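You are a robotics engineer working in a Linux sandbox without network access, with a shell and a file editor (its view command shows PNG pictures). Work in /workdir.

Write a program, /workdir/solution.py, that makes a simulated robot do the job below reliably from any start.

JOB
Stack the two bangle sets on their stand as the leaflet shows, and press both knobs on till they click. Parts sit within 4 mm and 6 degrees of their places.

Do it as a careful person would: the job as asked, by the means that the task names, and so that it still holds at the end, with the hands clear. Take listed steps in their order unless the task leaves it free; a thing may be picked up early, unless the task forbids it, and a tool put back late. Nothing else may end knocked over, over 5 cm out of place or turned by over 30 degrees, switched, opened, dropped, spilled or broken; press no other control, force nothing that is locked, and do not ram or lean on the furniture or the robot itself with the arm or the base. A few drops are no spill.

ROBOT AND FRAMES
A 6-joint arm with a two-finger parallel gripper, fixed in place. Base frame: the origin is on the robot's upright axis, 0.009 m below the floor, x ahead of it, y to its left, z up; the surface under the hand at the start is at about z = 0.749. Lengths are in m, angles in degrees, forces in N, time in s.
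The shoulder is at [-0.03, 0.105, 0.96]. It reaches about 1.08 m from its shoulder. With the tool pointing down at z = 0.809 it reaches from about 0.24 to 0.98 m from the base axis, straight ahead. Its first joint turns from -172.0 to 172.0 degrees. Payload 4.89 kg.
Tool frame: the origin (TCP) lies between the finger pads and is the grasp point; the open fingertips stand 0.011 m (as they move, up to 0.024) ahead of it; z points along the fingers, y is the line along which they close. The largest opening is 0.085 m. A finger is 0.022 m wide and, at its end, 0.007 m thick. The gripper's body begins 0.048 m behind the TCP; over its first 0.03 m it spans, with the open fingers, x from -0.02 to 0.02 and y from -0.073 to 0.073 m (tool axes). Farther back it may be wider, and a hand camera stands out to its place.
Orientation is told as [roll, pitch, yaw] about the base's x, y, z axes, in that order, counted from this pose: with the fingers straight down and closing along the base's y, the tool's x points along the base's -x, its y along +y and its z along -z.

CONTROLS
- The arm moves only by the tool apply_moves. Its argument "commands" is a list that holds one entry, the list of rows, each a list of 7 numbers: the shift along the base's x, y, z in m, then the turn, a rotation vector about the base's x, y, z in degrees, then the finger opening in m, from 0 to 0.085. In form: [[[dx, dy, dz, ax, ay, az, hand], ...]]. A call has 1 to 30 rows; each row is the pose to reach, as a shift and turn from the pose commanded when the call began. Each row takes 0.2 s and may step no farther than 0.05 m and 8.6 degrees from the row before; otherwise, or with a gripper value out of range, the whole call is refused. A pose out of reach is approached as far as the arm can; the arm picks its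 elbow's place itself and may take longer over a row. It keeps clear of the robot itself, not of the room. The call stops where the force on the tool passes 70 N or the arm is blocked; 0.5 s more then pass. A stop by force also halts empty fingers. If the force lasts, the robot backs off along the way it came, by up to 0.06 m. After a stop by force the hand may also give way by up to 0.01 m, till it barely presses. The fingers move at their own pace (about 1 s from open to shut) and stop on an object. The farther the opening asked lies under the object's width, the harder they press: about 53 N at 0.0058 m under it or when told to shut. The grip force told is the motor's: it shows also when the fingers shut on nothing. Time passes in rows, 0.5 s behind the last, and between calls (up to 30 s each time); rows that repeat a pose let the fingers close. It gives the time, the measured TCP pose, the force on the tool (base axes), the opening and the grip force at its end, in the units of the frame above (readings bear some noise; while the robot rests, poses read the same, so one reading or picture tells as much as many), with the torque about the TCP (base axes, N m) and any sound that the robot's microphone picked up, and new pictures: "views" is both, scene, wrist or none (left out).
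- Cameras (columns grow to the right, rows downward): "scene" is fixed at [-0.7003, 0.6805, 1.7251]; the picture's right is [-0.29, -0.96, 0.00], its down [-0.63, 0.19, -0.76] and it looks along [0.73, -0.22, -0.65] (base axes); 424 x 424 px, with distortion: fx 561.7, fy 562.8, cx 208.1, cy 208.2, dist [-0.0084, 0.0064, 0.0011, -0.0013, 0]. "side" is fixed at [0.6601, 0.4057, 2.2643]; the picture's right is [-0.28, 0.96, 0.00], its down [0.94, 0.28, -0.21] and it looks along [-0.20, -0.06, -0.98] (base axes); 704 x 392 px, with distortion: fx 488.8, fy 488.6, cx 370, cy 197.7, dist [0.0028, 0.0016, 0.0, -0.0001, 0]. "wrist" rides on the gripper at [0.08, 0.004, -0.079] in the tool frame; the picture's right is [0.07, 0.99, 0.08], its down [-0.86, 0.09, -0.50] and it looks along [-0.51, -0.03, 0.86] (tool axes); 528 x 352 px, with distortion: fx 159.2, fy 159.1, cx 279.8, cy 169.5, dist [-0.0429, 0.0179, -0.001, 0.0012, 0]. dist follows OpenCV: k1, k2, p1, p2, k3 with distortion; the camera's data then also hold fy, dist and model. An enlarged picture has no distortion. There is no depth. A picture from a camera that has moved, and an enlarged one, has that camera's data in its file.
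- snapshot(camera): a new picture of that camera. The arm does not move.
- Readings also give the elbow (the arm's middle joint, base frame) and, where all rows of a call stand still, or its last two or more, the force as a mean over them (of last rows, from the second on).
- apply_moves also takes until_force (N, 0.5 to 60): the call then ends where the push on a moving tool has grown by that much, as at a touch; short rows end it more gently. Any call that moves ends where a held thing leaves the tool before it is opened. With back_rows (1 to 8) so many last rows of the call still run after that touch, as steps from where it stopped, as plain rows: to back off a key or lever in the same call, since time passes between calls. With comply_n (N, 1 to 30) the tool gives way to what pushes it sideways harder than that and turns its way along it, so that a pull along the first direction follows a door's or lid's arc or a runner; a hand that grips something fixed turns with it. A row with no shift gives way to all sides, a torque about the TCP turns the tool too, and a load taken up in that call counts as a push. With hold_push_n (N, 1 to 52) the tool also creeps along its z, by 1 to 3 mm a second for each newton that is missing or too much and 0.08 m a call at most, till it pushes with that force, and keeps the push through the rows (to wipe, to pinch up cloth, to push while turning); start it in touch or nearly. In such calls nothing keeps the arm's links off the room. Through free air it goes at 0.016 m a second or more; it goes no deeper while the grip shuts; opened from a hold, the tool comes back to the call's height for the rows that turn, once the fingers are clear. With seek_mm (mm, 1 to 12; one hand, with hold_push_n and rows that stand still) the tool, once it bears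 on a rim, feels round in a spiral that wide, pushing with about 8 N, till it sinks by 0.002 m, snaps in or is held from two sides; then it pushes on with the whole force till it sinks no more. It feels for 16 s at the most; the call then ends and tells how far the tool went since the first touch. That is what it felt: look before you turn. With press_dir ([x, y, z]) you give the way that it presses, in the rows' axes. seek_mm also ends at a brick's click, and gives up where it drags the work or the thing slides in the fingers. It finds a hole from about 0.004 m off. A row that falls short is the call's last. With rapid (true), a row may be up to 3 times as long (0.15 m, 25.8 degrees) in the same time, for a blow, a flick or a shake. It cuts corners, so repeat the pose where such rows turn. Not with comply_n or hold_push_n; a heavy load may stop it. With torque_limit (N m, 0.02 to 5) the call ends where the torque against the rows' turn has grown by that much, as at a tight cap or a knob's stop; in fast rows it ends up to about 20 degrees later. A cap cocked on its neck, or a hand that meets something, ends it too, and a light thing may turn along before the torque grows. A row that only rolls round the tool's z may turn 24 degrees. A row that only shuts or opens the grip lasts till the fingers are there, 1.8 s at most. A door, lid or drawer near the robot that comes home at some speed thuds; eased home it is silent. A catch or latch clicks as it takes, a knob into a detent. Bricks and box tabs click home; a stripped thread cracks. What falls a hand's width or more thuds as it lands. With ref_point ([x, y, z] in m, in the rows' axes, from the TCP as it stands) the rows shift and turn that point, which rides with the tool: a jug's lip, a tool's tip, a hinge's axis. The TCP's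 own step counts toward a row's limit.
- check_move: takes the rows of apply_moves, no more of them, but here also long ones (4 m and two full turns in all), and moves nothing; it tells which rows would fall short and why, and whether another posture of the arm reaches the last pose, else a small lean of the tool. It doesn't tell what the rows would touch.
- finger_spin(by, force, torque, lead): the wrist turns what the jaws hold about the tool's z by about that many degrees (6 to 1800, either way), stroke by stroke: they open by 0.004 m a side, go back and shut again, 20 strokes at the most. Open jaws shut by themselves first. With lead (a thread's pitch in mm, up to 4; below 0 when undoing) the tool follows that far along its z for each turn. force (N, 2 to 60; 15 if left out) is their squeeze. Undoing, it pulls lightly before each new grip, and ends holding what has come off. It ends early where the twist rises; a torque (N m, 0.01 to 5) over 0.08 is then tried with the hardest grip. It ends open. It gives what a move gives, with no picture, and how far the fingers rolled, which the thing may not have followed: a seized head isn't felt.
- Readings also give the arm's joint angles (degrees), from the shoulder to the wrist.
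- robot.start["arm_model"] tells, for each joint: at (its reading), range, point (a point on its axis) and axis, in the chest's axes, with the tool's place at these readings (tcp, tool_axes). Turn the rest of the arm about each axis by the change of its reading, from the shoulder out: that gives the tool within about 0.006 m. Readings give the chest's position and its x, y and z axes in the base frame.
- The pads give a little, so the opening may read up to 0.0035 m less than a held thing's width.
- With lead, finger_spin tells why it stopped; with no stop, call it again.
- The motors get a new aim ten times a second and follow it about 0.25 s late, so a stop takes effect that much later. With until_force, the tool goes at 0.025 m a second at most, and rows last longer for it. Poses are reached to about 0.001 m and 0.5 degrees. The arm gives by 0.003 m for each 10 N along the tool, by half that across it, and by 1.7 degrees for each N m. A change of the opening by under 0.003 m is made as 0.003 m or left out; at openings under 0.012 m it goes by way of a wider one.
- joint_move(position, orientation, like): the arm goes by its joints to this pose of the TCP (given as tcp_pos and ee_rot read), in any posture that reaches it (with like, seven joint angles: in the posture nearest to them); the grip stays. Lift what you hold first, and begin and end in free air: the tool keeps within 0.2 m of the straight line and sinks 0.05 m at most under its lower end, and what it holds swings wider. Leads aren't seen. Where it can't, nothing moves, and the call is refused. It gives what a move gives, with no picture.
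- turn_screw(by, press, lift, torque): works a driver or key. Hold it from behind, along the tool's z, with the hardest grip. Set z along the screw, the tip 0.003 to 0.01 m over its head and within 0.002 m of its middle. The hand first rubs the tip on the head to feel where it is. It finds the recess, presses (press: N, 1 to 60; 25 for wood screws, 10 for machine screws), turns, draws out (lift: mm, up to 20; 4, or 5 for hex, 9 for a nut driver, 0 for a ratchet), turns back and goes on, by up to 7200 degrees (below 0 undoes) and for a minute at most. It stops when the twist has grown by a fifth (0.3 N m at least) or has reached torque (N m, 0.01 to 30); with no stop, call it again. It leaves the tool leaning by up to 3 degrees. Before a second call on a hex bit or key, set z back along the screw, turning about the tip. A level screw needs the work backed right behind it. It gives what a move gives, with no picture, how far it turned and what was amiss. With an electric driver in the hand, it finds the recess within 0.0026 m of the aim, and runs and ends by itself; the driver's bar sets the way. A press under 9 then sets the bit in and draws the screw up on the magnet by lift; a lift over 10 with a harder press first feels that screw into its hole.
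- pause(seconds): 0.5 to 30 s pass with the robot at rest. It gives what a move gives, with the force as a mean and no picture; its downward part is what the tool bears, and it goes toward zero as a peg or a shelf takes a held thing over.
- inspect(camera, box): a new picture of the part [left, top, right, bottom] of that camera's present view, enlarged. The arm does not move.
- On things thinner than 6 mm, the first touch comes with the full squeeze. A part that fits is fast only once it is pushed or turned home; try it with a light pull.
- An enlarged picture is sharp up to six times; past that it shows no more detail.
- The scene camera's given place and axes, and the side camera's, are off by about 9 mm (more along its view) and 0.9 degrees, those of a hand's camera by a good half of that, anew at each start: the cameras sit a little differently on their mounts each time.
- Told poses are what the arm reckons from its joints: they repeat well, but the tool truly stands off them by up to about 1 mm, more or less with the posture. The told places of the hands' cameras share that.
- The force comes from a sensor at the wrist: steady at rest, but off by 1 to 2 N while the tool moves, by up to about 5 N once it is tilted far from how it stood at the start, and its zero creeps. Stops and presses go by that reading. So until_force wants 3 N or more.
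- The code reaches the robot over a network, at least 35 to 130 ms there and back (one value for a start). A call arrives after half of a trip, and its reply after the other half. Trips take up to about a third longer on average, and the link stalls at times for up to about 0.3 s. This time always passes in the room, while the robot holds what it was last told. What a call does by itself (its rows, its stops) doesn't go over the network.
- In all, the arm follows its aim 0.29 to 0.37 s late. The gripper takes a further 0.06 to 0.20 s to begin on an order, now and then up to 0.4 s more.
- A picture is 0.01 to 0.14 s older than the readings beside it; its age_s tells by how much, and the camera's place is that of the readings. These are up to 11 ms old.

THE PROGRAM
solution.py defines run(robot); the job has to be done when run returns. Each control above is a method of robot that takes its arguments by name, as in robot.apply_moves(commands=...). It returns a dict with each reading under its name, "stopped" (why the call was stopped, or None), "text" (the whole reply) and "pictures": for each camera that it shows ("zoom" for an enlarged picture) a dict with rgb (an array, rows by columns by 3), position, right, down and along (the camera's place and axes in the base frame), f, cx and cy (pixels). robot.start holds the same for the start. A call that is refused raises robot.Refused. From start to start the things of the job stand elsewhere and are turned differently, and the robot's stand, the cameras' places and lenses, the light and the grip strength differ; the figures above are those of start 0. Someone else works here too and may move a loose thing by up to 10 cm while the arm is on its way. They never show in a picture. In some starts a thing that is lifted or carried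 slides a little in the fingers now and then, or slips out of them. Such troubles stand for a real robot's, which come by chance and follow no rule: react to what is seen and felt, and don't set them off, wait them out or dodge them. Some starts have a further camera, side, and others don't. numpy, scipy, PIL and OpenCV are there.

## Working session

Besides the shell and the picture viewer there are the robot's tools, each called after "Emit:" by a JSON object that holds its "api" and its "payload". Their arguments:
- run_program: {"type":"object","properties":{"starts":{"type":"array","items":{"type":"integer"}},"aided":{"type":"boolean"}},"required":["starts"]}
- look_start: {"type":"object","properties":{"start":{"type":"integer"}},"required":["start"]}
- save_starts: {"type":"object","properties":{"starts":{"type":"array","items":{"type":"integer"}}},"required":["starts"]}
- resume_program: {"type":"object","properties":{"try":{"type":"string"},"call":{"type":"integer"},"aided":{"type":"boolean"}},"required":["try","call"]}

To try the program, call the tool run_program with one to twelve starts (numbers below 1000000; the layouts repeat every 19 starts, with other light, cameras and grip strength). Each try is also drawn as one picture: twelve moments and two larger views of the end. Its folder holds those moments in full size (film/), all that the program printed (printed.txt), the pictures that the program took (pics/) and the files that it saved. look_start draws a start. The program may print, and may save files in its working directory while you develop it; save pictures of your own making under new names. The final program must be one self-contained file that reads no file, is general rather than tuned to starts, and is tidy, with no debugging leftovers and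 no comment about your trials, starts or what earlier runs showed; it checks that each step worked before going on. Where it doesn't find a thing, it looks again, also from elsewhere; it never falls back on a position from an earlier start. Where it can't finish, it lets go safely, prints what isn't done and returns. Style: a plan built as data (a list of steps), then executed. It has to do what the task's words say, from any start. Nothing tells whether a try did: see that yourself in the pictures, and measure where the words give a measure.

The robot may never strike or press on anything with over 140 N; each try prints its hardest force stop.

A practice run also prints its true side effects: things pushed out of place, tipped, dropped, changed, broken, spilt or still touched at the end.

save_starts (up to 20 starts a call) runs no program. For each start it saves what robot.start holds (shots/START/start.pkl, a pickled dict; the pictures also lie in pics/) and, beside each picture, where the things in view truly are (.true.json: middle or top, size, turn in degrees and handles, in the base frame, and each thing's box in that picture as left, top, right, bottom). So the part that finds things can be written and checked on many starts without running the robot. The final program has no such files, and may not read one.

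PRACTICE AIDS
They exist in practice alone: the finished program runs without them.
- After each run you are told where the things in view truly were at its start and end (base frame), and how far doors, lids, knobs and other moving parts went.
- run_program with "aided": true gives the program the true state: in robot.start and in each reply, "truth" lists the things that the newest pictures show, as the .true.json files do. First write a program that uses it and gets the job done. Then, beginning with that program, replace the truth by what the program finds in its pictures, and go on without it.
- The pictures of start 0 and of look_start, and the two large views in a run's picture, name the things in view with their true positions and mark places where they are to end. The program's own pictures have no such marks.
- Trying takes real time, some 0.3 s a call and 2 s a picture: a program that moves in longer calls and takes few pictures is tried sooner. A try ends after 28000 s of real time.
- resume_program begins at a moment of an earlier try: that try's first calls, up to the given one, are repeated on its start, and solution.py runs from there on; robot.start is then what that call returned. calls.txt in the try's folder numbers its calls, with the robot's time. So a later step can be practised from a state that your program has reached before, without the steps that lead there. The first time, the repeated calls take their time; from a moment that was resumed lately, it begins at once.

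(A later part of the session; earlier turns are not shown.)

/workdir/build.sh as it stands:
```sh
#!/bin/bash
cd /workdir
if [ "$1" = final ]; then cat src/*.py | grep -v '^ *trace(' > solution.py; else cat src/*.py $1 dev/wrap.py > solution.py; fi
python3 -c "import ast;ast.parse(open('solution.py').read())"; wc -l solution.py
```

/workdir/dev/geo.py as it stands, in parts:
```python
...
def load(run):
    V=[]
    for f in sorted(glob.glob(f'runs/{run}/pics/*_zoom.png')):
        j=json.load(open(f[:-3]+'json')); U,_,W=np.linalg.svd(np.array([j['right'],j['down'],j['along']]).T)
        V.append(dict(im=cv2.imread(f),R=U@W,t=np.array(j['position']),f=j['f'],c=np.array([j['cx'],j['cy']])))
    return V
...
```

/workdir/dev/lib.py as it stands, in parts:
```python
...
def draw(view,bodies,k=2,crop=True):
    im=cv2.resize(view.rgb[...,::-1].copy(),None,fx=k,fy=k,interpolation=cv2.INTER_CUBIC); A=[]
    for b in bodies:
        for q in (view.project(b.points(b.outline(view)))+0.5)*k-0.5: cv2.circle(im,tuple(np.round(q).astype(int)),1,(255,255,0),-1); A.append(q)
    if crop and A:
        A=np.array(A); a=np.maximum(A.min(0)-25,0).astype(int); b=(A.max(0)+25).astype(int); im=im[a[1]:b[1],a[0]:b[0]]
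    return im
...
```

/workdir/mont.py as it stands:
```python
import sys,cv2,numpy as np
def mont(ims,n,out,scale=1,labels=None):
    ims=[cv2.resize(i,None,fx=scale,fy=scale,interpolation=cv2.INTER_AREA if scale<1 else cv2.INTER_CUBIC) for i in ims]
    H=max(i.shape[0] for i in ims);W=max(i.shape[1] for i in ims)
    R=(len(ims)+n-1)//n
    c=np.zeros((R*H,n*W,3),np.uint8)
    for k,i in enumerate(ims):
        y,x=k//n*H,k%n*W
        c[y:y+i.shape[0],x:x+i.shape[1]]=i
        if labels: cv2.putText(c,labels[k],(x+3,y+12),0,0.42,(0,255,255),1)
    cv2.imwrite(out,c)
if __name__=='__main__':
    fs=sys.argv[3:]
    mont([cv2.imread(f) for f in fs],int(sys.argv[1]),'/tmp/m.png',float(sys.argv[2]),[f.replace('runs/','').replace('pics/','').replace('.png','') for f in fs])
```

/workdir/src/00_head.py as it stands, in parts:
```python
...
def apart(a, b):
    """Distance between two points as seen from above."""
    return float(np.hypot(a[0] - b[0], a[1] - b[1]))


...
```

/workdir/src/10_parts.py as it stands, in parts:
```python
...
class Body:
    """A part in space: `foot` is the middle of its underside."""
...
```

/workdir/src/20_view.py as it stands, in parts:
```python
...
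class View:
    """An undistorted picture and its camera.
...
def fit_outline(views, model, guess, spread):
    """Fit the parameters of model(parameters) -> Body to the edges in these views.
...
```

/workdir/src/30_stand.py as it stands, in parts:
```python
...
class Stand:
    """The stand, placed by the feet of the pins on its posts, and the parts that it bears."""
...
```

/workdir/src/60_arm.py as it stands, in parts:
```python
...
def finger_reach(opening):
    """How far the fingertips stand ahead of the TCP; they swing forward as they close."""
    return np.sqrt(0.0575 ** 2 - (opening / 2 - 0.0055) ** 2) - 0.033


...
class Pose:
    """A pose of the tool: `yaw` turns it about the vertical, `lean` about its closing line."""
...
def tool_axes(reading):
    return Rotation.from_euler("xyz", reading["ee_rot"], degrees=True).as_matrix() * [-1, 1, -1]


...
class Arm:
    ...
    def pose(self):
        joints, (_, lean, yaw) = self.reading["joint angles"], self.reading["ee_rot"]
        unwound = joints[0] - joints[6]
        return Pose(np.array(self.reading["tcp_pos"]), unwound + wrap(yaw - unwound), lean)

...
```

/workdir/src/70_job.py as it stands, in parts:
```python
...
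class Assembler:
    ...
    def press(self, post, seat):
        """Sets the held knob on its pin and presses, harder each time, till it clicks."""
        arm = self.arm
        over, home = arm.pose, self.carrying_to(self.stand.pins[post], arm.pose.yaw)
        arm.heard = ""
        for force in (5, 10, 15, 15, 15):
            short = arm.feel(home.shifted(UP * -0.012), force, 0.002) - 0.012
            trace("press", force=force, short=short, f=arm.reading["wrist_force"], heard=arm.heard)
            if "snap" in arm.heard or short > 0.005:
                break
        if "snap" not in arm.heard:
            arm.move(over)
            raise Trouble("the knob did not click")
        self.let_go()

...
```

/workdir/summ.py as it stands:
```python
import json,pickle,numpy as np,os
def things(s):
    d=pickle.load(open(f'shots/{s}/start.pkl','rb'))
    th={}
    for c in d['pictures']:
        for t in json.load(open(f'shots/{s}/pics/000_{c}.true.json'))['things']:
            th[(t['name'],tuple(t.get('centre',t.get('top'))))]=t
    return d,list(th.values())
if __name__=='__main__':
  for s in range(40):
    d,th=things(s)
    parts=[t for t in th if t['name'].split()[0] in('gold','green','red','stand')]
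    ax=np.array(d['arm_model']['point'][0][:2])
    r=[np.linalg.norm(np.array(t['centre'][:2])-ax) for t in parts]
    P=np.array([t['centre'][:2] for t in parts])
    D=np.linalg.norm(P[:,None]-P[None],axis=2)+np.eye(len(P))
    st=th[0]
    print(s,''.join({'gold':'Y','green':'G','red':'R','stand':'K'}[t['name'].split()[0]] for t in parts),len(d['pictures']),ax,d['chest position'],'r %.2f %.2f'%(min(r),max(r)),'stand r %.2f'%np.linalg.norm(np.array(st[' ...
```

View /workdir/runs/008_start0/film.png

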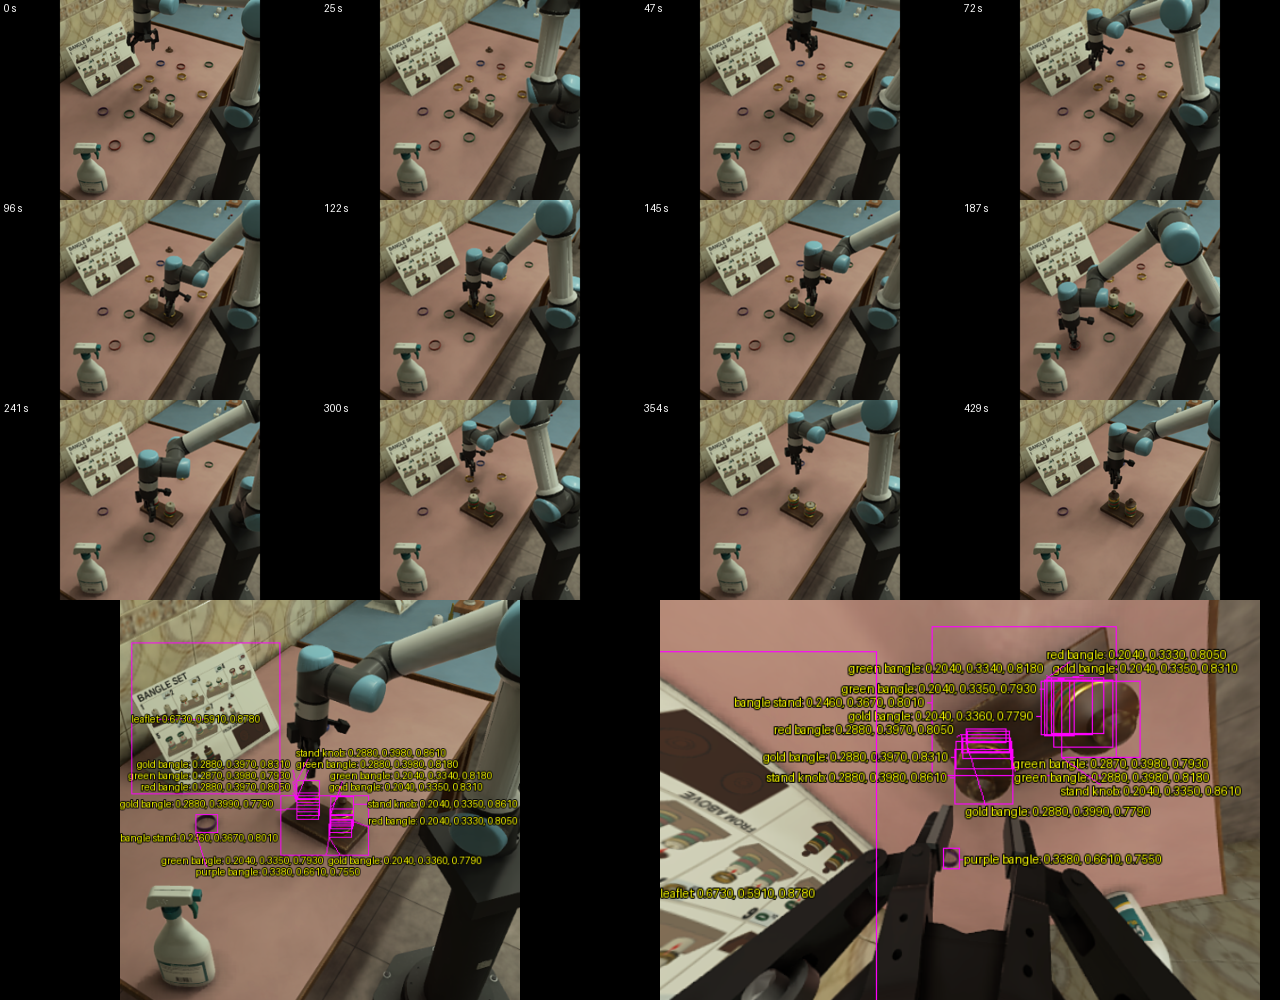

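```bash
cd /workdir && cat >> dev/lib.py <<'E'

def trace(*a,**k): pass
def loadlog(run):
    L=pickle.load(open(f'/workdir/runs/{run}/log.pkl','rb'))
    st=[o for o in L if o.get('tag')=='stand']; mount=st[-1]['mount'] if st else np.zeros(6); last=None
    for o in L:
        p=o.get('reply',{}).get('pictures',{}).get('zoom')
        if p is not None: p['rgb']=cv2.imdecode(p['rgb'],1); last=View(p,mount); o['view']=last
        elif o['call']=='trace': o['lastview']=last
    return L,mount,(Stand(st[-1]['pins'],st[-1]['scale']) if st else None)
E
cat > dev/holds.py <<'E'
from lib import *
ims=[];lab=[]
for run in sys.argv[2:]:
    L,mount,st=loadlog(run)
    for o in L:
        if o.get('tag')=='hold' and o['_body'][0] in sys.argv[1]:
            ims.append(draw(o['lastview'],[Body(*o['_body'])],1.3,False)); lab.append(run+' %.2f'%o['matched'])
mont(ims,3,'/tmp/m.png',0.85,lab)
E
python3 dev/holds.py knob 008_start0 008_start2
sed -i 's/for force in (5, 10, 15, 15, 15):/for force in (5, 12, 22, 36, 55):/' src/70_job.py; ./build.sh
```

```text
1263 solution.py
```

View /tmp/m.png

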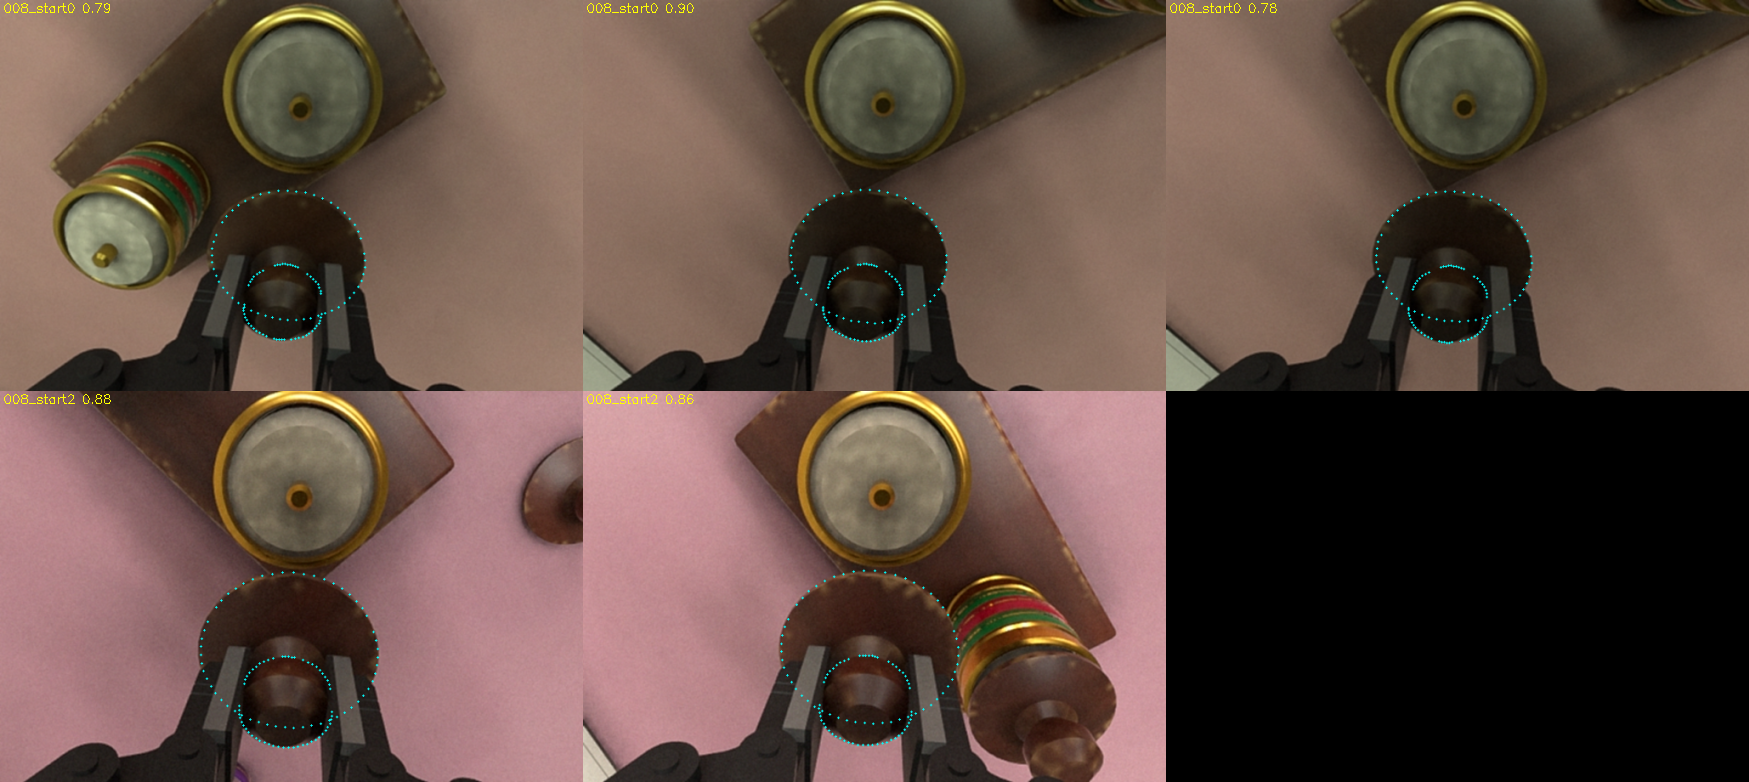

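Emit:
{"api": "run_program", "payload": {"starts": [1,3,4,5,7,8,10,12], "aided": true}}

```text
start 1: the program ran to its end; ended at 445 s after 273 calls; force stops 0; side effects: the hand isn't clear of bangle knob; picture: runs/009_start1/film.png
truly, at the start (base frame, m): bangle stand middle [0.49, 0.378, 0.8], turned 25.0 degrees; gold bangle middle [0.298, 0.532, 0.756], turned 61.0 degrees; gold bangle middle [0.473, 0.55, 0.756], turned 163.0 degrees; green bangle middle [0.216, 0.461, 0.754], turned 42.0 degrees; green bangle middle [0.432, 0.184, 0.754], turned 140.0 degrees; red bangle middle [0.356, 0.453, 0.754], turned -21.0 degrees; red bangle middle [0.335, 0.211, 0.754], turned -91.0 degrees; green bangle middle [0.282, 0.784, 0.754], turned 177.0 degrees; green bangle middle [0.222, 0.621, 0.754], turned 38.0 degrees; gold bangle middle [0.721, 0.235, 0.756], turned 114.0 degrees; gold bangle middle [0.6, 0.24, 0.756], turned 108.0 degrees; stand knob middle [0.433, 0.622, 0.765], turned -128.0 degrees; stand knob middle [0.529, 0.018, 0.765], turned 73.0 degrees
truly, at the end (base frame, m): bangle stand middle [0.489, 0.376, 0.8], turned 25.0 degrees; gold bangle middle [0.442, 0.354, 0.83], turned 66.0 degrees; gold bangle middle [0.443, 0.354, 0.778], turned 157.0 degrees; green bangle middle [0.537, 0.399, 0.792], turned 44.0 degrees; green bangle middle [0.443, 0.354, 0.792], turned 140.0 degrees; red bangle middle [0.443, 0.354, 0.804], turned -25.0 degrees; red bangle middle [0.536, 0.398, 0.804], turned -89.0 degrees; green bangle middle [0.536, 0.399, 0.816], turned 170.0 degrees; green bangle middle [0.442, 0.354, 0.816], turned 35.0 degrees; gold bangle middle [0.536, 0.399, 0.83], turned 112.0 degrees; gold bangle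 middle [0.536, 0.399, 0.778], turned 107.0 degrees; stand knob middle [0.442, 0.354, 0.859], turned -131.0 degrees; stand knob middle [0.536, 0.399, 0.859], turned 74.0 degrees; blue bangle middle [0.664, 0.403, 0.754], turned 103.0 degrees; leaflet middle [0.692, 0.607, 0.873], turned -48.0 degrees; purple bangle middle [0.379, 0.756, 0.754], turned 109.0 degrees
['gold', 'green', 'red', 'green', 'gold']
green 0 the green part was not gripped
green 0 the green part was no longer in its place

start 3: the program ran to its end; ended at 420 s after 251 calls; force stops 0; side effects: none; picture: runs/009_start3/film.png
truly, at the start (base frame, m): bangle stand middle [0.514, -0.275, 0.803], turned -20.0 degrees; gold bangle middle [0.639, -0.096, 0.755], turned -124.0 degrees; gold bangle middle [0.749, -0.082, 0.755], turned -67.0 degrees; green bangle middle [0.451, -0.081, 0.753], turned -142.0 degrees; green bangle middle [0.509, 0.136, 0.753], turned -175.0 degrees; red bangle middle [0.441, -0.647, 0.753], turned -170.0 degrees; red bangle middle [0.936, 0.037, 0.753], turned -152.0 degrees; green bangle middle [0.744, -0.382, 0.753], turned -14.0 degrees; green bangle middle [0.761, 0.101, 0.753], turned -140.0 degrees; gold bangle middle [0.499, -0.46, 0.755], turned -83.0 degrees; gold bangle middle [0.6, -0.584, 0.755], turned 114.0 degrees; stand knob middle [0.65, 0.258, 0.764], turned 6.0 degrees; stand knob middle [0.727, -0.573, 0.764], turned -40.0 degrees
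truly, at the end (base frame, m): bangle stand middle [0.514, -0.277, 0.803], turned -19.0 degrees; gold bangle middle [0.461, -0.258, 0.779], turned -119.0 degrees; gold bangle middle [0.567, -0.295, 0.836], turned -63.0 degrees; green bangle middle [0.567, -0.296, 0.794], turned -142.0 degrees; green bangle middle [0.567, -0.295, 0.821], turned -178.0 degrees; red bangle middle [0.568, -0.296, 0.807], turned -173.0 degrees; red bangle middle [0.461, -0.259, 0.807], turned -165.0 degrees; green bangle middle [0.462, -0.258, 0.794], turned -14.0 degrees; green bangle middle [0.461, -0.258, 0.821], turned -136.0 degrees; gold bangle middle [0.567, -0.296, 0.779], turned -42.0 degrees; gold bangle middle [0.461, -0.258, 0.836], turned 112.0 degrees; stand knob middle [0.461, -0.258, 0.867], turned 5.0 degrees; stand knob middle [0.568, -0.296, 0.867], turned -44.0 degrees; blue bangle middle [0.766, -0.48, 0.753], turned 29.0 degrees
['gold', 'green', 'red', 'green', 'gold']

start 4: the program ran to its end; ended at 423 s after 255 calls; force stops 0; side effects: none; picture: runs/009_start4/film.png
truly, at the start (base frame, m): bangle stand middle [0.29, 0.556, 0.798], turned 29.0 degrees; gold bangle middle [0.019, 0.573, 0.752], turned 4.0 degrees; gold bangle middle [0.591, 0.152, 0.752], turned -121.0 degrees; green bangle middle [0.091, 0.672, 0.751], turned 149.0 degrees; green bangle middle [0.363, 0.187, 0.751], turned -175.0 degrees; red bangle middle [0.259, 0.284, 0.751], turned -19.0 degrees; red bangle middle [0.461, 0.356, 0.751], turned -127.0 degrees; green bangle middle [-0.08, 0.657, 0.751], turned 114.0 degrees; green bangle middle [0.174, 0.613, 0.751], turned 136.0 degrees; gold bangle middle [0.066, 0.451, 0.752], turned -49.0 degrees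; gold bangle middle [0.489, 0.496, 0.752], turned -40.0 degrees; stand knob middle [0.077, 0.843, 0.762], turned -115.0 degrees; stand knob middle [0.689, 0.273, 0.762], turned 155.0 degrees
truly, at the end (base frame, m): bangle stand middle [0.29, 0.556, 0.798], turned 29.0 degrees; gold bangle middle [0.241, 0.53, 0.83], turned 1.0 degrees; gold bangle middle [0.338, 0.582, 0.83], turned -121.0 degrees; green bangle middle [0.337, 0.582, 0.79], turned 145.0 degrees; green bangle middle [0.242, 0.53, 0.815], turned -177.0 degrees; red bangle middle [0.337, 0.582, 0.803], turned -15.0 degrees; red bangle middle [0.242, 0.531, 0.803], turned -127.0 degrees; green bangle middle [0.337, 0.582, 0.815], turned 117.0 degrees; green bangle middle [0.242, 0.53, 0.79], turned 129.0 degrees; gold bangle middle [0.336, 0.582, 0.776], turned -28.0 degrees; gold bangle middle [0.241, 0.53, 0.776], turned -40.0 degrees; stand knob middle [0.242, 0.53, 0.86], turned -117.0 degrees; stand knob middle [0.337, 0.582, 0.86], turned 156.0 degrees; leaflet middle [0.449, 0.799, 0.887], turned -42.0 degrees; purple bangle middle [0.183, 0.739, 0.751], turned 115.0 degrees; blue bangle middle [0.535, 0.422, 0.751], turned 122.0 degrees
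['gold', 'green', 'red', 'green', 'gold']

start 5: the program ran to its end; ended at 441 s after 258 calls; force stops 0; side effects: none; picture: runs/009_start5/film.png
truly, at the start (base frame, m): bangle stand middle [0.396, 0.486, 0.8], turned -23.0 degrees; gold bangle middle [0.237, 0.602, 0.753], turned -108.0 degrees; gold bangle middle [0.45, 0.279, 0.753], turned -79.0 degrees; green bangle middle [0.36, 0.699, 0.752], turned 48.0 degrees; green bangle middle [0.146, 0.461, 0.752], turned -115.0 degrees; red bangle middle [0.034, 0.585, 0.752], turned 91.0 degrees; red bangle middle [0.529, 0.37, 0.752], turned -132.0 degrees; green bangle middle [0.487, 0.637, 0.752], turned -131.0 degrees; green bangle middle [0.323, 0.393, 0.752], turned 68.0 degrees; gold bangle middle [0.764, 0.357, 0.753], turned 92.0 degrees; gold bangle middle [0.686, 0.259, 0.753], turned -163.0 degrees; stand knob middle [0.097, 0.898, 0.763], turned 97.0 degrees; stand knob middle [0.633, 0.347, 0.763], turned -35.0 degrees; purple bangle middle [0.226, 0.749, 0.752], turned 157.0 degrees; leaflet middle [0.566, 0.833, 0.872], turned -43.0 degrees
truly, at the end (base frame, m): bangle stand middle [0.397, 0.487, 0.8], turned -23.0 degrees; gold bangle middle [0.447, 0.464, 0.777], turned -112.0 degrees; gold bangle middle [0.347, 0.509, 0.777], turned -82.0 degrees; green bangle middle [0.447, 0.465, 0.818], turned 50.0 degrees; green bangle middle [0.345, 0.509, 0.818], turned -110.0 degrees; red bangle middle [0.346, 0.509, 0.805], turned 89.0 degrees; red bangle middle [0.447, 0.465, 0.805], turned -130.0 degrees; green bangle middle [0.346, 0.51, 0.792], turned -130.0 degrees; green bangle middle [0.447, 0.465, 0.792], turned 66.0 degrees; gold bangle middle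 [0.346, 0.509, 0.832], turned 92.0 degrees; gold bangle middle [0.446, 0.465, 0.832], turned -167.0 degrees; stand knob middle [0.346, 0.508, 0.863], turned 76.0 degrees; stand knob middle [0.447, 0.465, 0.863], turned -37.0 degrees; purple bangle middle [0.226, 0.749, 0.752], turned 157.0 degrees; blue bangle middle [0.669, 0.523, 0.752], turned 149.0 degrees; leaflet middle [0.566, 0.833, 0.872], turned -43.0 degrees
['gold', 'green', 'red', 'green', 'gold']

start 7: the program ran to its end; ended at 453 s after 275 calls; force stops 0; side effects: none; picture: runs/009_start7/film.png
truly, at the start (base frame, m): bangle stand middle [0.245, 0.403, 0.802], turned -110.0 degrees; gold bangle middle [0.285, 0.653, 0.755], turned 41.0 degrees; gold bangle middle [0.529, 0.293, 0.755], turned -35.0 degrees; green bangle middle [0.493, 0.377, 0.753], turned 19.0 degrees; green bangle middle [0.071, 0.435, 0.753], turned 174.0 degrees; red bangle middle [-0.063, 0.496, 0.753], turned -111.0 degrees; red bangle middle [0.388, 0.482, 0.753], turned -135.0 degrees; green bangle middle [0.402, 0.156, 0.753], turned -132.0 degrees; green bangle middle [0.311, 0.548, 0.753], turned -5.0 degrees; gold bangle middle [0.173, 0.622, 0.755], turned 18.0 degrees; gold bangle middle [0.065, 0.714, 0.755], turned 93.0 degrees; stand knob middle [-0.073, 0.685, 0.764], turned -61.0 degrees; stand knob middle [0.661, 0.258, 0.764], turned -109.0 degrees; blue bangle middle [0.57, 0.439, 0.753], turned 104.0 degrees; cotton bud pot middle [0.699, 0.451, 0.794], turned 146.0 degrees
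truly, at the end (base frame, m): bangle stand middle [0.244, 0.405, 0.802], turned -110.0 degrees; gold bangle middle [0.264, 0.457, 0.835], turned 43.0 degrees; gold bangle middle [0.224, 0.352, 0.779], turned -41.0 degrees; green bangle middle [0.263, 0.458, 0.82], turned 22.0 degrees; green bangle middle [0.225, 0.352, 0.794], turned -163.0 degrees; red bangle middle [0.225, 0.352, 0.807], turned -116.0 degrees; red bangle middle [0.263, 0.457, 0.807], turned -138.0 degrees; green bangle middle [0.225, 0.352, 0.82], turned -131.0 degrees; green bangle middle [0.263, 0.458, 0.794], turned -7.0 degrees; gold bangle middle [0.263, 0.459, 0.779], turned -19.0 degrees; gold bangle middle [0.225, 0.352, 0.835], turned 88.0 degrees; stand knob middle [0.263, 0.458, 0.866], turned -61.0 degrees; stand knob middle [0.225, 0.353, 0.866], turned -106.0 degrees; blue bangle middle [0.57, 0.439, 0.753], turned 104.0 degrees
['gold', 'green', 'red', 'green', 'gold']
gold 1 the gold part was no longer in its place
knob 0 the knob did not click

start 8: the program ran to its end; ended at 415 s after 255 calls; force stops 0; side effects: none; picture: runs/009_start8/film.png
truly, at the start (base frame, m): bangle stand middle [0.555, 0.347, 0.796], turned -55.0 degrees; gold bangle middle [0.449, 0.504, 0.75], turned -166.0 degrees; gold bangle middle [0.492, 0.214, 0.75], turned -84.0 degrees; green bangle middle [0.335, 0.425, 0.748], turned -42.0 degrees; green bangle middle [0.41, 0.27, 0.748], turned 50.0 degrees; red bangle middle [0.662, 0.152, 0.748], turned 31.0 degrees; red bangle middle [0.908, 0.155, 0.748], turned -131.0 degrees; green bangle middle [0.649, -0.014, 0.748], turned -33.0 degrees; green bangle middle [0.613, 0.477, 0.748], turned 23.0 degrees;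 gold bangle middle [0.56, 0.544, 0.75], turned 151.0 degrees; gold bangle middle [0.709, 0.331, 0.75], turned 7.0 degrees; stand knob middle [0.404, 0.626, 0.759], turned -145.0 degrees; stand knob middle [0.421, 0.117, 0.759], turned -30.0 degrees; blue bangle middle [0.759, 0.222, 0.748], turned 77.0 degrees; toilet roll middle [0.916, -0.047, 0.791], turned -12.0 degrees
truly, at the end (base frame, m): bangle stand middle [0.555, 0.347, 0.796], turned -55.0 degrees; gold bangle middle [0.524, 0.392, 0.827], turned -169.0 degrees; gold bangle middle [0.523, 0.391, 0.774], turned -77.0 degrees; green bangle middle [0.524, 0.392, 0.813], turned -26.0 degrees; green bangle middle [0.586, 0.303, 0.788], turned 47.0 degrees; red bangle middle [0.525, 0.392, 0.8], turned 26.0 degrees; red bangle middle [0.587, 0.303, 0.8], turned -125.0 degrees; green bangle middle [0.586, 0.302, 0.813], turned -31.0 degrees; green bangle middle [0.523, 0.391, 0.788], turned 10.0 degrees; gold bangle middle [0.587, 0.303, 0.827], turned 151.0 degrees; gold bangle middle [0.587, 0.304, 0.774], turned 8.0 degrees; stand knob middle [0.586, 0.303, 0.858], turned -128.0 degrees; stand knob middle [0.524, 0.392, 0.858], turned -30.0 degrees; blue bangle middle [0.759, 0.222, 0.748], turned 77.0 degrees; leaflet middle [0.792, 0.595, 0.869], turned -52.0 degrees; purple bangle middle [0.57, 0.635, 0.748], turned 130.0 degrees
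['gold', 'green', 'red', 'green', 'gold']

start 10: the program ran to its end; ended at 484 s after 278 calls; force stops 0; side effects: none; picture: runs/009_start10/film.png
truly, at the start (base frame, m): bangle stand middle [0.596, 0.484, 0.788], turned -150.0 degrees; gold bangle middle [0.662, 0.143, 0.745], turned -24.0 degrees; gold bangle middle [0.257, 0.627, 0.745], turned -20.0 degrees; green bangle middle [0.293, 0.339, 0.743], turned -2.0 degrees; green bangle middle [0.819, 0.099, 0.743], turned 107.0 degrees; red bangle middle [0.363, 0.397, 0.743], turned 119.0 degrees; red bangle middle [0.378, 0.622, 0.743], turned 83.0 degrees; green bangle middle [0.621, 0.321, 0.743], turned 173.0 degrees; green bangle middle [0.511, 0.548, 0.743], turned -2.0 degrees; gold bangle middle [0.58, 0.247, 0.745], turned 90.0 degrees; gold bangle middle [0.917, 0.255, 0.745], turned -13.0 degrees; stand knob middle [0.196, 0.391, 0.754], turned 154.0 degrees; stand knob middle [0.616, 0.071, 0.754], turned 36.0 degrees; purple bangle middle [0.524, 0.722, 0.743], turned -175.0 degrees
truly, at the end (base frame, m): bangle stand middle [0.597, 0.484, 0.788], turned -150.0 degrees; gold bangle middle [0.642, 0.509, 0.767], turned 56.0 degrees; gold bangle middle [0.554, 0.459, 0.818], turned -20.0 degrees; green bangle middle [0.554, 0.458, 0.804], turned 13.0 degrees; green bangle middle [0.642, 0.509, 0.804], turned 90.0 degrees; red bangle middle [0.552, 0.459, 0.792], turned 124.0 degrees; red bangle middle [0.642, 0.51, 0.792], turned 43.0 degrees; green bangle middle [0.642, 0.51, 0.78], turned 91.0 degrees; green bangle middle [0.554, 0.458, 0.78], turned 0.0 degrees; gold bangle middle [0.553, 0.459, 0.767], turned 89.0 degrees; gold bangle middle [0.641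, 0.51, 0.818], turned 0.0 degrees; stand knob middle [0.553, 0.459, 0.846], turned 153.0 degrees; stand knob middle [0.641, 0.51, 0.846], turned 64.0 degrees; leaflet middle [0.799, 0.656, 0.872], turned -52.0 degrees; purple bangle middle [0.524, 0.722, 0.743], turned -175.0 degrees; blue bangle middle [0.8, 0.325, 0.743], turned 159.0 degrees
['gold', 'green', 'red', 'green', 'gold']
green 1 the green part was no longer in its place
knob 0 the knob did not click
knob 0 the knob did not click

start 12: the program ran to its end; ended at 435 s after 269 calls; force stops 0; side effects: bangle knob is still touched; picture: runs/009_start12/film.png
truly, at the start (base frame, m): bangle stand middle [0.379, 0.304, 0.797], turned -141.0 degrees; gold bangle middle [0.624, 0.31, 0.753], turned -123.0 degrees; gold bangle middle [0.471, 0.655, 0.753], turned 28.0 degrees; green bangle middle [0.726, -0.058, 0.751], turned -43.0 degrees; green bangle middle [0.491, 0.21, 0.751], turned 106.0 degrees; red bangle middle [0.522, 0.089, 0.751], turned -168.0 degrees; red bangle middle [0.18, 0.471, 0.751], turned 63.0 degrees; green bangle middle [0.672, 0.111, 0.751], turned 73.0 degrees; green bangle middle [0.422, 0.507, 0.751], turned -18.0 degrees; gold bangle middle [0.588, -0.074, 0.753], turned -58.0 degrees; gold bangle middle [0.657, -0.002, 0.753], turned -172.0 degrees; stand knob middle [0.257, 0.58, 0.762], turned -151.0 degrees; stand knob middle [0.786, 0.121, 0.762], turned -45.0 degrees; face wash tube middle [0.439, -0.016, 0.839], turned 178.0 degrees; blue bangle middle [0.673, 0.181, 0.751], turned 147.0 degrees; purple bangle middle [0.529, 0.598, 0.751], turned 88.0 degrees
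truly, at the end (base frame, m): bangle stand middle [0.38, 0.309, 0.797], turned -141.0 degrees; gold bangle middle [0.34, 0.277, 0.775], turned -126.0 degrees; gold bangle middle [0.419, 0.341, 0.775], turned 8.0 degrees; green bangle middle [0.42, 0.34, 0.812], turned -48.0 degrees; green bangle middle [0.342, 0.277, 0.789], turned 111.0 degrees; red bangle middle [0.34, 0.277, 0.8], turned -158.0 degrees; red bangle middle [0.421, 0.341, 0.8], turned 62.0 degrees; green bangle middle [0.341, 0.276, 0.812], turned 61.0 degrees; green bangle middle [0.421, 0.341, 0.789], turned -22.0 degrees; gold bangle middle [0.42, 0.34, 0.826], turned -58.0 degrees; gold bangle middle [0.34, 0.276, 0.826], turned -174.0 degrees; stand knob middle [0.341, 0.277, 0.855], turned -154.0 degrees; stand knob middle [0.421, 0.338, 0.863], turned -46.0 degrees; purple bangle middle [0.529, 0.598, 0.751], turned 88.0 degrees; blue bangle middle [0.673, 0.181, 0.751], turned 147.0 degrees; face wash tube middle [0.439, -0.016, 0.839], turned 178.0 degrees
['gold', 'green', 'red', 'green', 'gold']
knob 1 the knob did not click
knob 1 the knob did not click
knob 1 the knob did not click
```

```bash
cd /workdir; for s in 12 10; do echo "== $s"; head -1 runs/009_start$s/trace.txt | cut -c1-170; grep -A30 -m1 -B2 press runs/009_start$s/trace.txt | grep -v '!!' | cut -c1-110; done; grep -h '!!' runs/009_*/trace.txt | grep -v snap | cut -c1-200
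cat > dev/calls.py <<'E'
from lib import *
L,mount,st=loadlog(sys.argv[1]); a,b=map(int,sys.argv[2:4]); ims=[];lab=[]
for o in L:
    if a<=o.get('n',-1)<=b:
        r=o['reply']
        if 'view' in o: ims.append(o['view'].rgb[...,::-1].copy()); lab.append(str(o['n'])); print(o['n'],'pic')
        else: print(o['n'],len(o['args'].get('commands',[[]])[0]),{k:v for k,v in o['args'].items() if k!='commands'},r.get('t'),r.get('tcp_pos'),r.get('ee_rot'),r.get('wrist_force'),r.get('opening'),str(r['stopped'])[:40],r.get('heard',''))
if ims: mont(ims,min(len(ims),4),'/tmp/m.png',0.7,lab)
E
cat > dev/moved.py <<'E'
from lib import *
for run in sys.argv[1:]:
    L,mount,st=loadlog(run); K=[]; tcp=None
    for o in L:
        r=o.get('reply',{}); tcp=r.get('tcp_pos',tcp)
        for t in r.get('truth') or []:
            if 'centre' in t and not any(k[0]==t['name'] and apart(k[1],t['centre'])<0.008 for k in K) and t['foot_top_z'][0]<st.table_z+0.004:
                K.append((t['name'],t['centre']))
                if o.get('n',0)>27: print(run,o['n'],t['name'],t['centre'],t['tilt'],tcp)
E
python3 dev/moved.py 009_start1 009_start7 009_start10
```

```text
== 12
[38] stand pins=[[0.3391 0.2712 0.8374] [0.4183 0.336  0.8374]] scale=0.9304 z=0.7443 mount=[-0.0049 -0.0036 -0.0035 -0.0002  0.0033 -0.0097] parts=blgogogogogrgrgrgrknkn
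[230] pin d=[array([-0.    , -0.0001,  0.    ])]
[230] hold hold=[0.0001 0.0372 0.    ] x=[0.0001 0.0395 7.157 ] matched=0.8933
[233] press force=5 short=0.0015 f=[-0.3, -0.7, 3.1] heard=
[234] press force=12 short=0.0013 f=[-0.2, -0.5, 4.1] heard=
[235] press force=22 short=0.0012 f=[-0.4, -1.0, 4.6] heard=
[236] press force=36 short=-0.0024 f=[-1.3, -0.2, 0.2] heard=snap
[249] pin d=[array([0.0008, 0.0026, 0.    ])]
[249] hold hold=[0.0001 0.037  0.    ] x=[ -0.0008   0.0328 -15.3501] matched=0.8214
[252] press force=5 short=0.0092 f=[0.3, -0.3, 2.6] heard=
[255] pin d=[array([-0.0004,  0.0012,  0.    ])]
[255] hold hold=[ -0.0008   0.0328 -15.3501] x=[ -0.0001   0.0323 -15.5344] matched=0.7884
[260] press force=5 short=0.0097 f=[1.1, -0.2, 0.6] heard=
[263] pin d=[array([-0.0003,  0.0009,  0.    ])]
[263] hold hold=[ -0.0001   0.0323 -15.5344] x=[ -0.0003   0.0325 -15.5506] matched=0.7706
[268] press force=5 short=0.0096 f=[0.0, 0.0, 2.9] heard=
== 10
[36] stand pins=[[0.5522 0.4579 0.8305] [0.64   0.5096 0.8305]] scale=0.9259 z=0.7379 mount=[-0.002   0.0038  0.0019 -0.0037 -0.0106  0.0038] parts=blgogogogogrgrgrgrknkn
[233] pin d=[array([ 0.    , -0.0002,  0.    ])]
[233] hold hold=[0.0001 0.0371 0.    ] x=[-0.001   0.0388 -0.6048] matched=0.882
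[238] press force=5 short=0.0053 f=[-0.1, 0.8, 0.2] heard=
[241] pin d=[array([0.0004, 0.0001, 0.    ])]
[241] hold hold=[-0.001   0.0388 -0.6048] x=[-0.0014  0.0383 -2.3597] matched=0.7716
[246] press force=5 short=0.0062 f=[0.0, 0.5, -0.4] heard=
[249] pin d=[array([0.0001, 0.0005, 0.    ])]
[249] hold hold=[-0.0014  0.0383 -2.3597] x=[-0.0008  0.038  -1.8778] matched=0.8549
[254] press force=5 short=0.0013 f=[-0.9, -0.3, 1.1] heard=
[255] press force=12 short=0.0011 f=[-0.4, 0.0, 2.0] heard=
[256] press force=22 short=-0.0004 f=[0.1, 0.0, 1.0] heard=snap
[269] pin d=[array([0.0003, 0.0013, 0.    ])]
[269] hold hold=[0.0001 0.0368 0.    ] x=[-0.0011  0.0375 -3.7211] matched=0.7307
[274] press force=5 short=0.0016 f=[0.1, -0.4, 1.9] heard=
[275] press force=12 short=0.0012 f=[-1.1, 0.0, 4.2] heard=
[276] press force=22 short=-0.0008 f=[-3.3, -0.6, 4.2] heard=snap
009_start1 153 green bangle [0.209, 0.557, 0.754] 0 [0.2217, 0.6214, 0.8003]
009_start7 62 gold bangle [0.317, 0.698, 0.755] 0 [0.286, 0.6535, 0.8187]
009_start10 60 toilet roll [1.019, 0.396, 0.786] 0 [0.6616, 0.1434, 0.811]
009_start10 95 green bangle [0.569, 0.257, 0.743] 0 [0.6203, 0.3209, 0.8111]
009_start10 96 green bangle [0.561, 0.248, 0.743] 0 [0.6203, 0.3209, 0.8111]
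009_start10 169 laundry detergent [1.114, 0.192, 0.881] 0 [0.8201, 0.0988, 0.9079]
```

```bash
cd /workdir && cat > dev/t11.py <<'E'
from lib import *
np.set_printoptions(precision=1)
for run in sorted(glob.glob('runs/00[89]_*')):
    L,mount,st=loadlog(run[5:]); R={'ring':[],'knob':[]}; E=[]; rd=None; looks=[]
    for o in L:
        r=o.get('reply',{})
        if 'tcp_pos' in r: rd=r
        if o.get('tag')=='hold':
            kind=o['_body'][0]; pose=Pose(np.array(rd['tcp_pos']),rd['ee_rot'][2],rd['ee_rot'][1]); A=tool_axes(rd); h=o['hold']
            if abs(h[2])>0: continue
            half=(0.0125 if kind=='knob' else 0.0295)*st.scale
            def behind_fingers(eye, points):
                local = (points + np.linspace(0, 0.6, 13)[:, None, None] * (eye - points) - pose.position) @ pose.axes
                x, y, z = np.abs(local[..., 0]), np.abs(local[..., 1]), local[..., 2]
                return np.any((x < 0.013) & ((y > half - 0.001)) & (z < finger_reach(2 * half) + 0.002), 0)|((kind=='knob')&((local[0,:,0]<0)==(local[0,:,2]>0.028)))
            def model(x): return Body(kind,pose.position+A@[x[0],x[1],h[1]],st.scale*x[2],-A[:,2],behind_fingers)
            x,m=fit_outline([o['lastview']],model,[h[0],0,1],[0.002,0.002,0.02])
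            R['knob' if kind=='knob' else 'ring'].append([(x[0]-h[0])*1e3,x[1]*1e3,(x[2]-1)*100,m*10])
    print(run[5:],'ring',np.mean(R['ring'],0),np.std(R['ring'],0),'knob',*np.array(R['knob']),[round(o['short']*1e3,1) for o in L if o.get('tag')=='press' and o['force']==5].__str__().replace('np.float64',''))
E
timeout 500 python3 dev/t11.py
```

```text
008_start0 ring [ 0.1 -0.5  0.1  9.9] [0.2 0.1 0.3 0.1] knob [ 0.3 -0.9 -1.   8.9] [-0.1 -0.3 -0.9  9.8] [(3.8), (5.1), (4.4)]
008_start11 ring [-0.1  0.1  1.1  9.8] [0.3 0.2 0.4 0.1] knob [-0.4  0.3  0.1 10. ] [-0.2 -0.   0.  10. ] [(1.4), (1.2)]
008_start2 ring [ 0.3 -0.3  0.1  9.8] [0.3 0.1 0.4 0.1] knob [ 0.3 -0.4 -0.8  9.3] [ 0.  -0.2 -0.2  8.9] [(0.7), (-0.3)]
009_start1 ring [-0.1 -0.   0.6  9.9] [0.3 0.1 0.2 0.1] knob [ 0.3 -0.  -0.4 10. ] [(2.3), (0.4)]
009_start10 ring [ 0.4  0.5 -0.8  9.9] [0.3 0.2 0.4 0.1] knob [ 0.4  0.3 -1.8  9.8] [ 0.3  0.9 -1.3  9.8] [(5.3), (6.2), (1.3), (1.6)]
009_start12 ring [0.  0.7 0.2 9.9] [0.2 0.1 0.4 0.1] knob [-0.3  0.6 -0.9  9.6] [-0.3  1.  -0.8  9.8] [(1.5), (9.2), (9.7), (9.6)]
009_start3 ring [ 0.   0.3 -0.1  9.9] [0.2 0.1 0.4 0.1] knob [ 0.1  0.7 -0.1 10. ] [(2.2), (1.1)]
009_start4 ring [ 0.2 -0.   0.4  9.8] [0.3 0.2 0.3 0.2] knob [-0.3 -0.2 -0.5 10. ] [(1.9), (1.0)]
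009_start5 ring [-0.  -0.3  0.2  9.8] [0.2 0.1 0.2 0.1] knob [-0.3 -0.2 -0.4 10. ] [(0.8), (3.1)]
009_start7 ring [ 0.2 -0.2  0.3  9.9] [0.2 0.1 0.2 0.1] knob [-0.3  0.  -1.   9.3] [ 0.4 -0.6 -1.1  9.8] [(6.0), (0.6), (0.2)]
009_start8 ring [0.2 0.3 0.  9.9] [0.4 0.3 0.1 0.1] knob [-0.1  0.  -0.5 10. ] [-0.1  0.1 -0.2 10. ] [(0.2), (0.5)]
```

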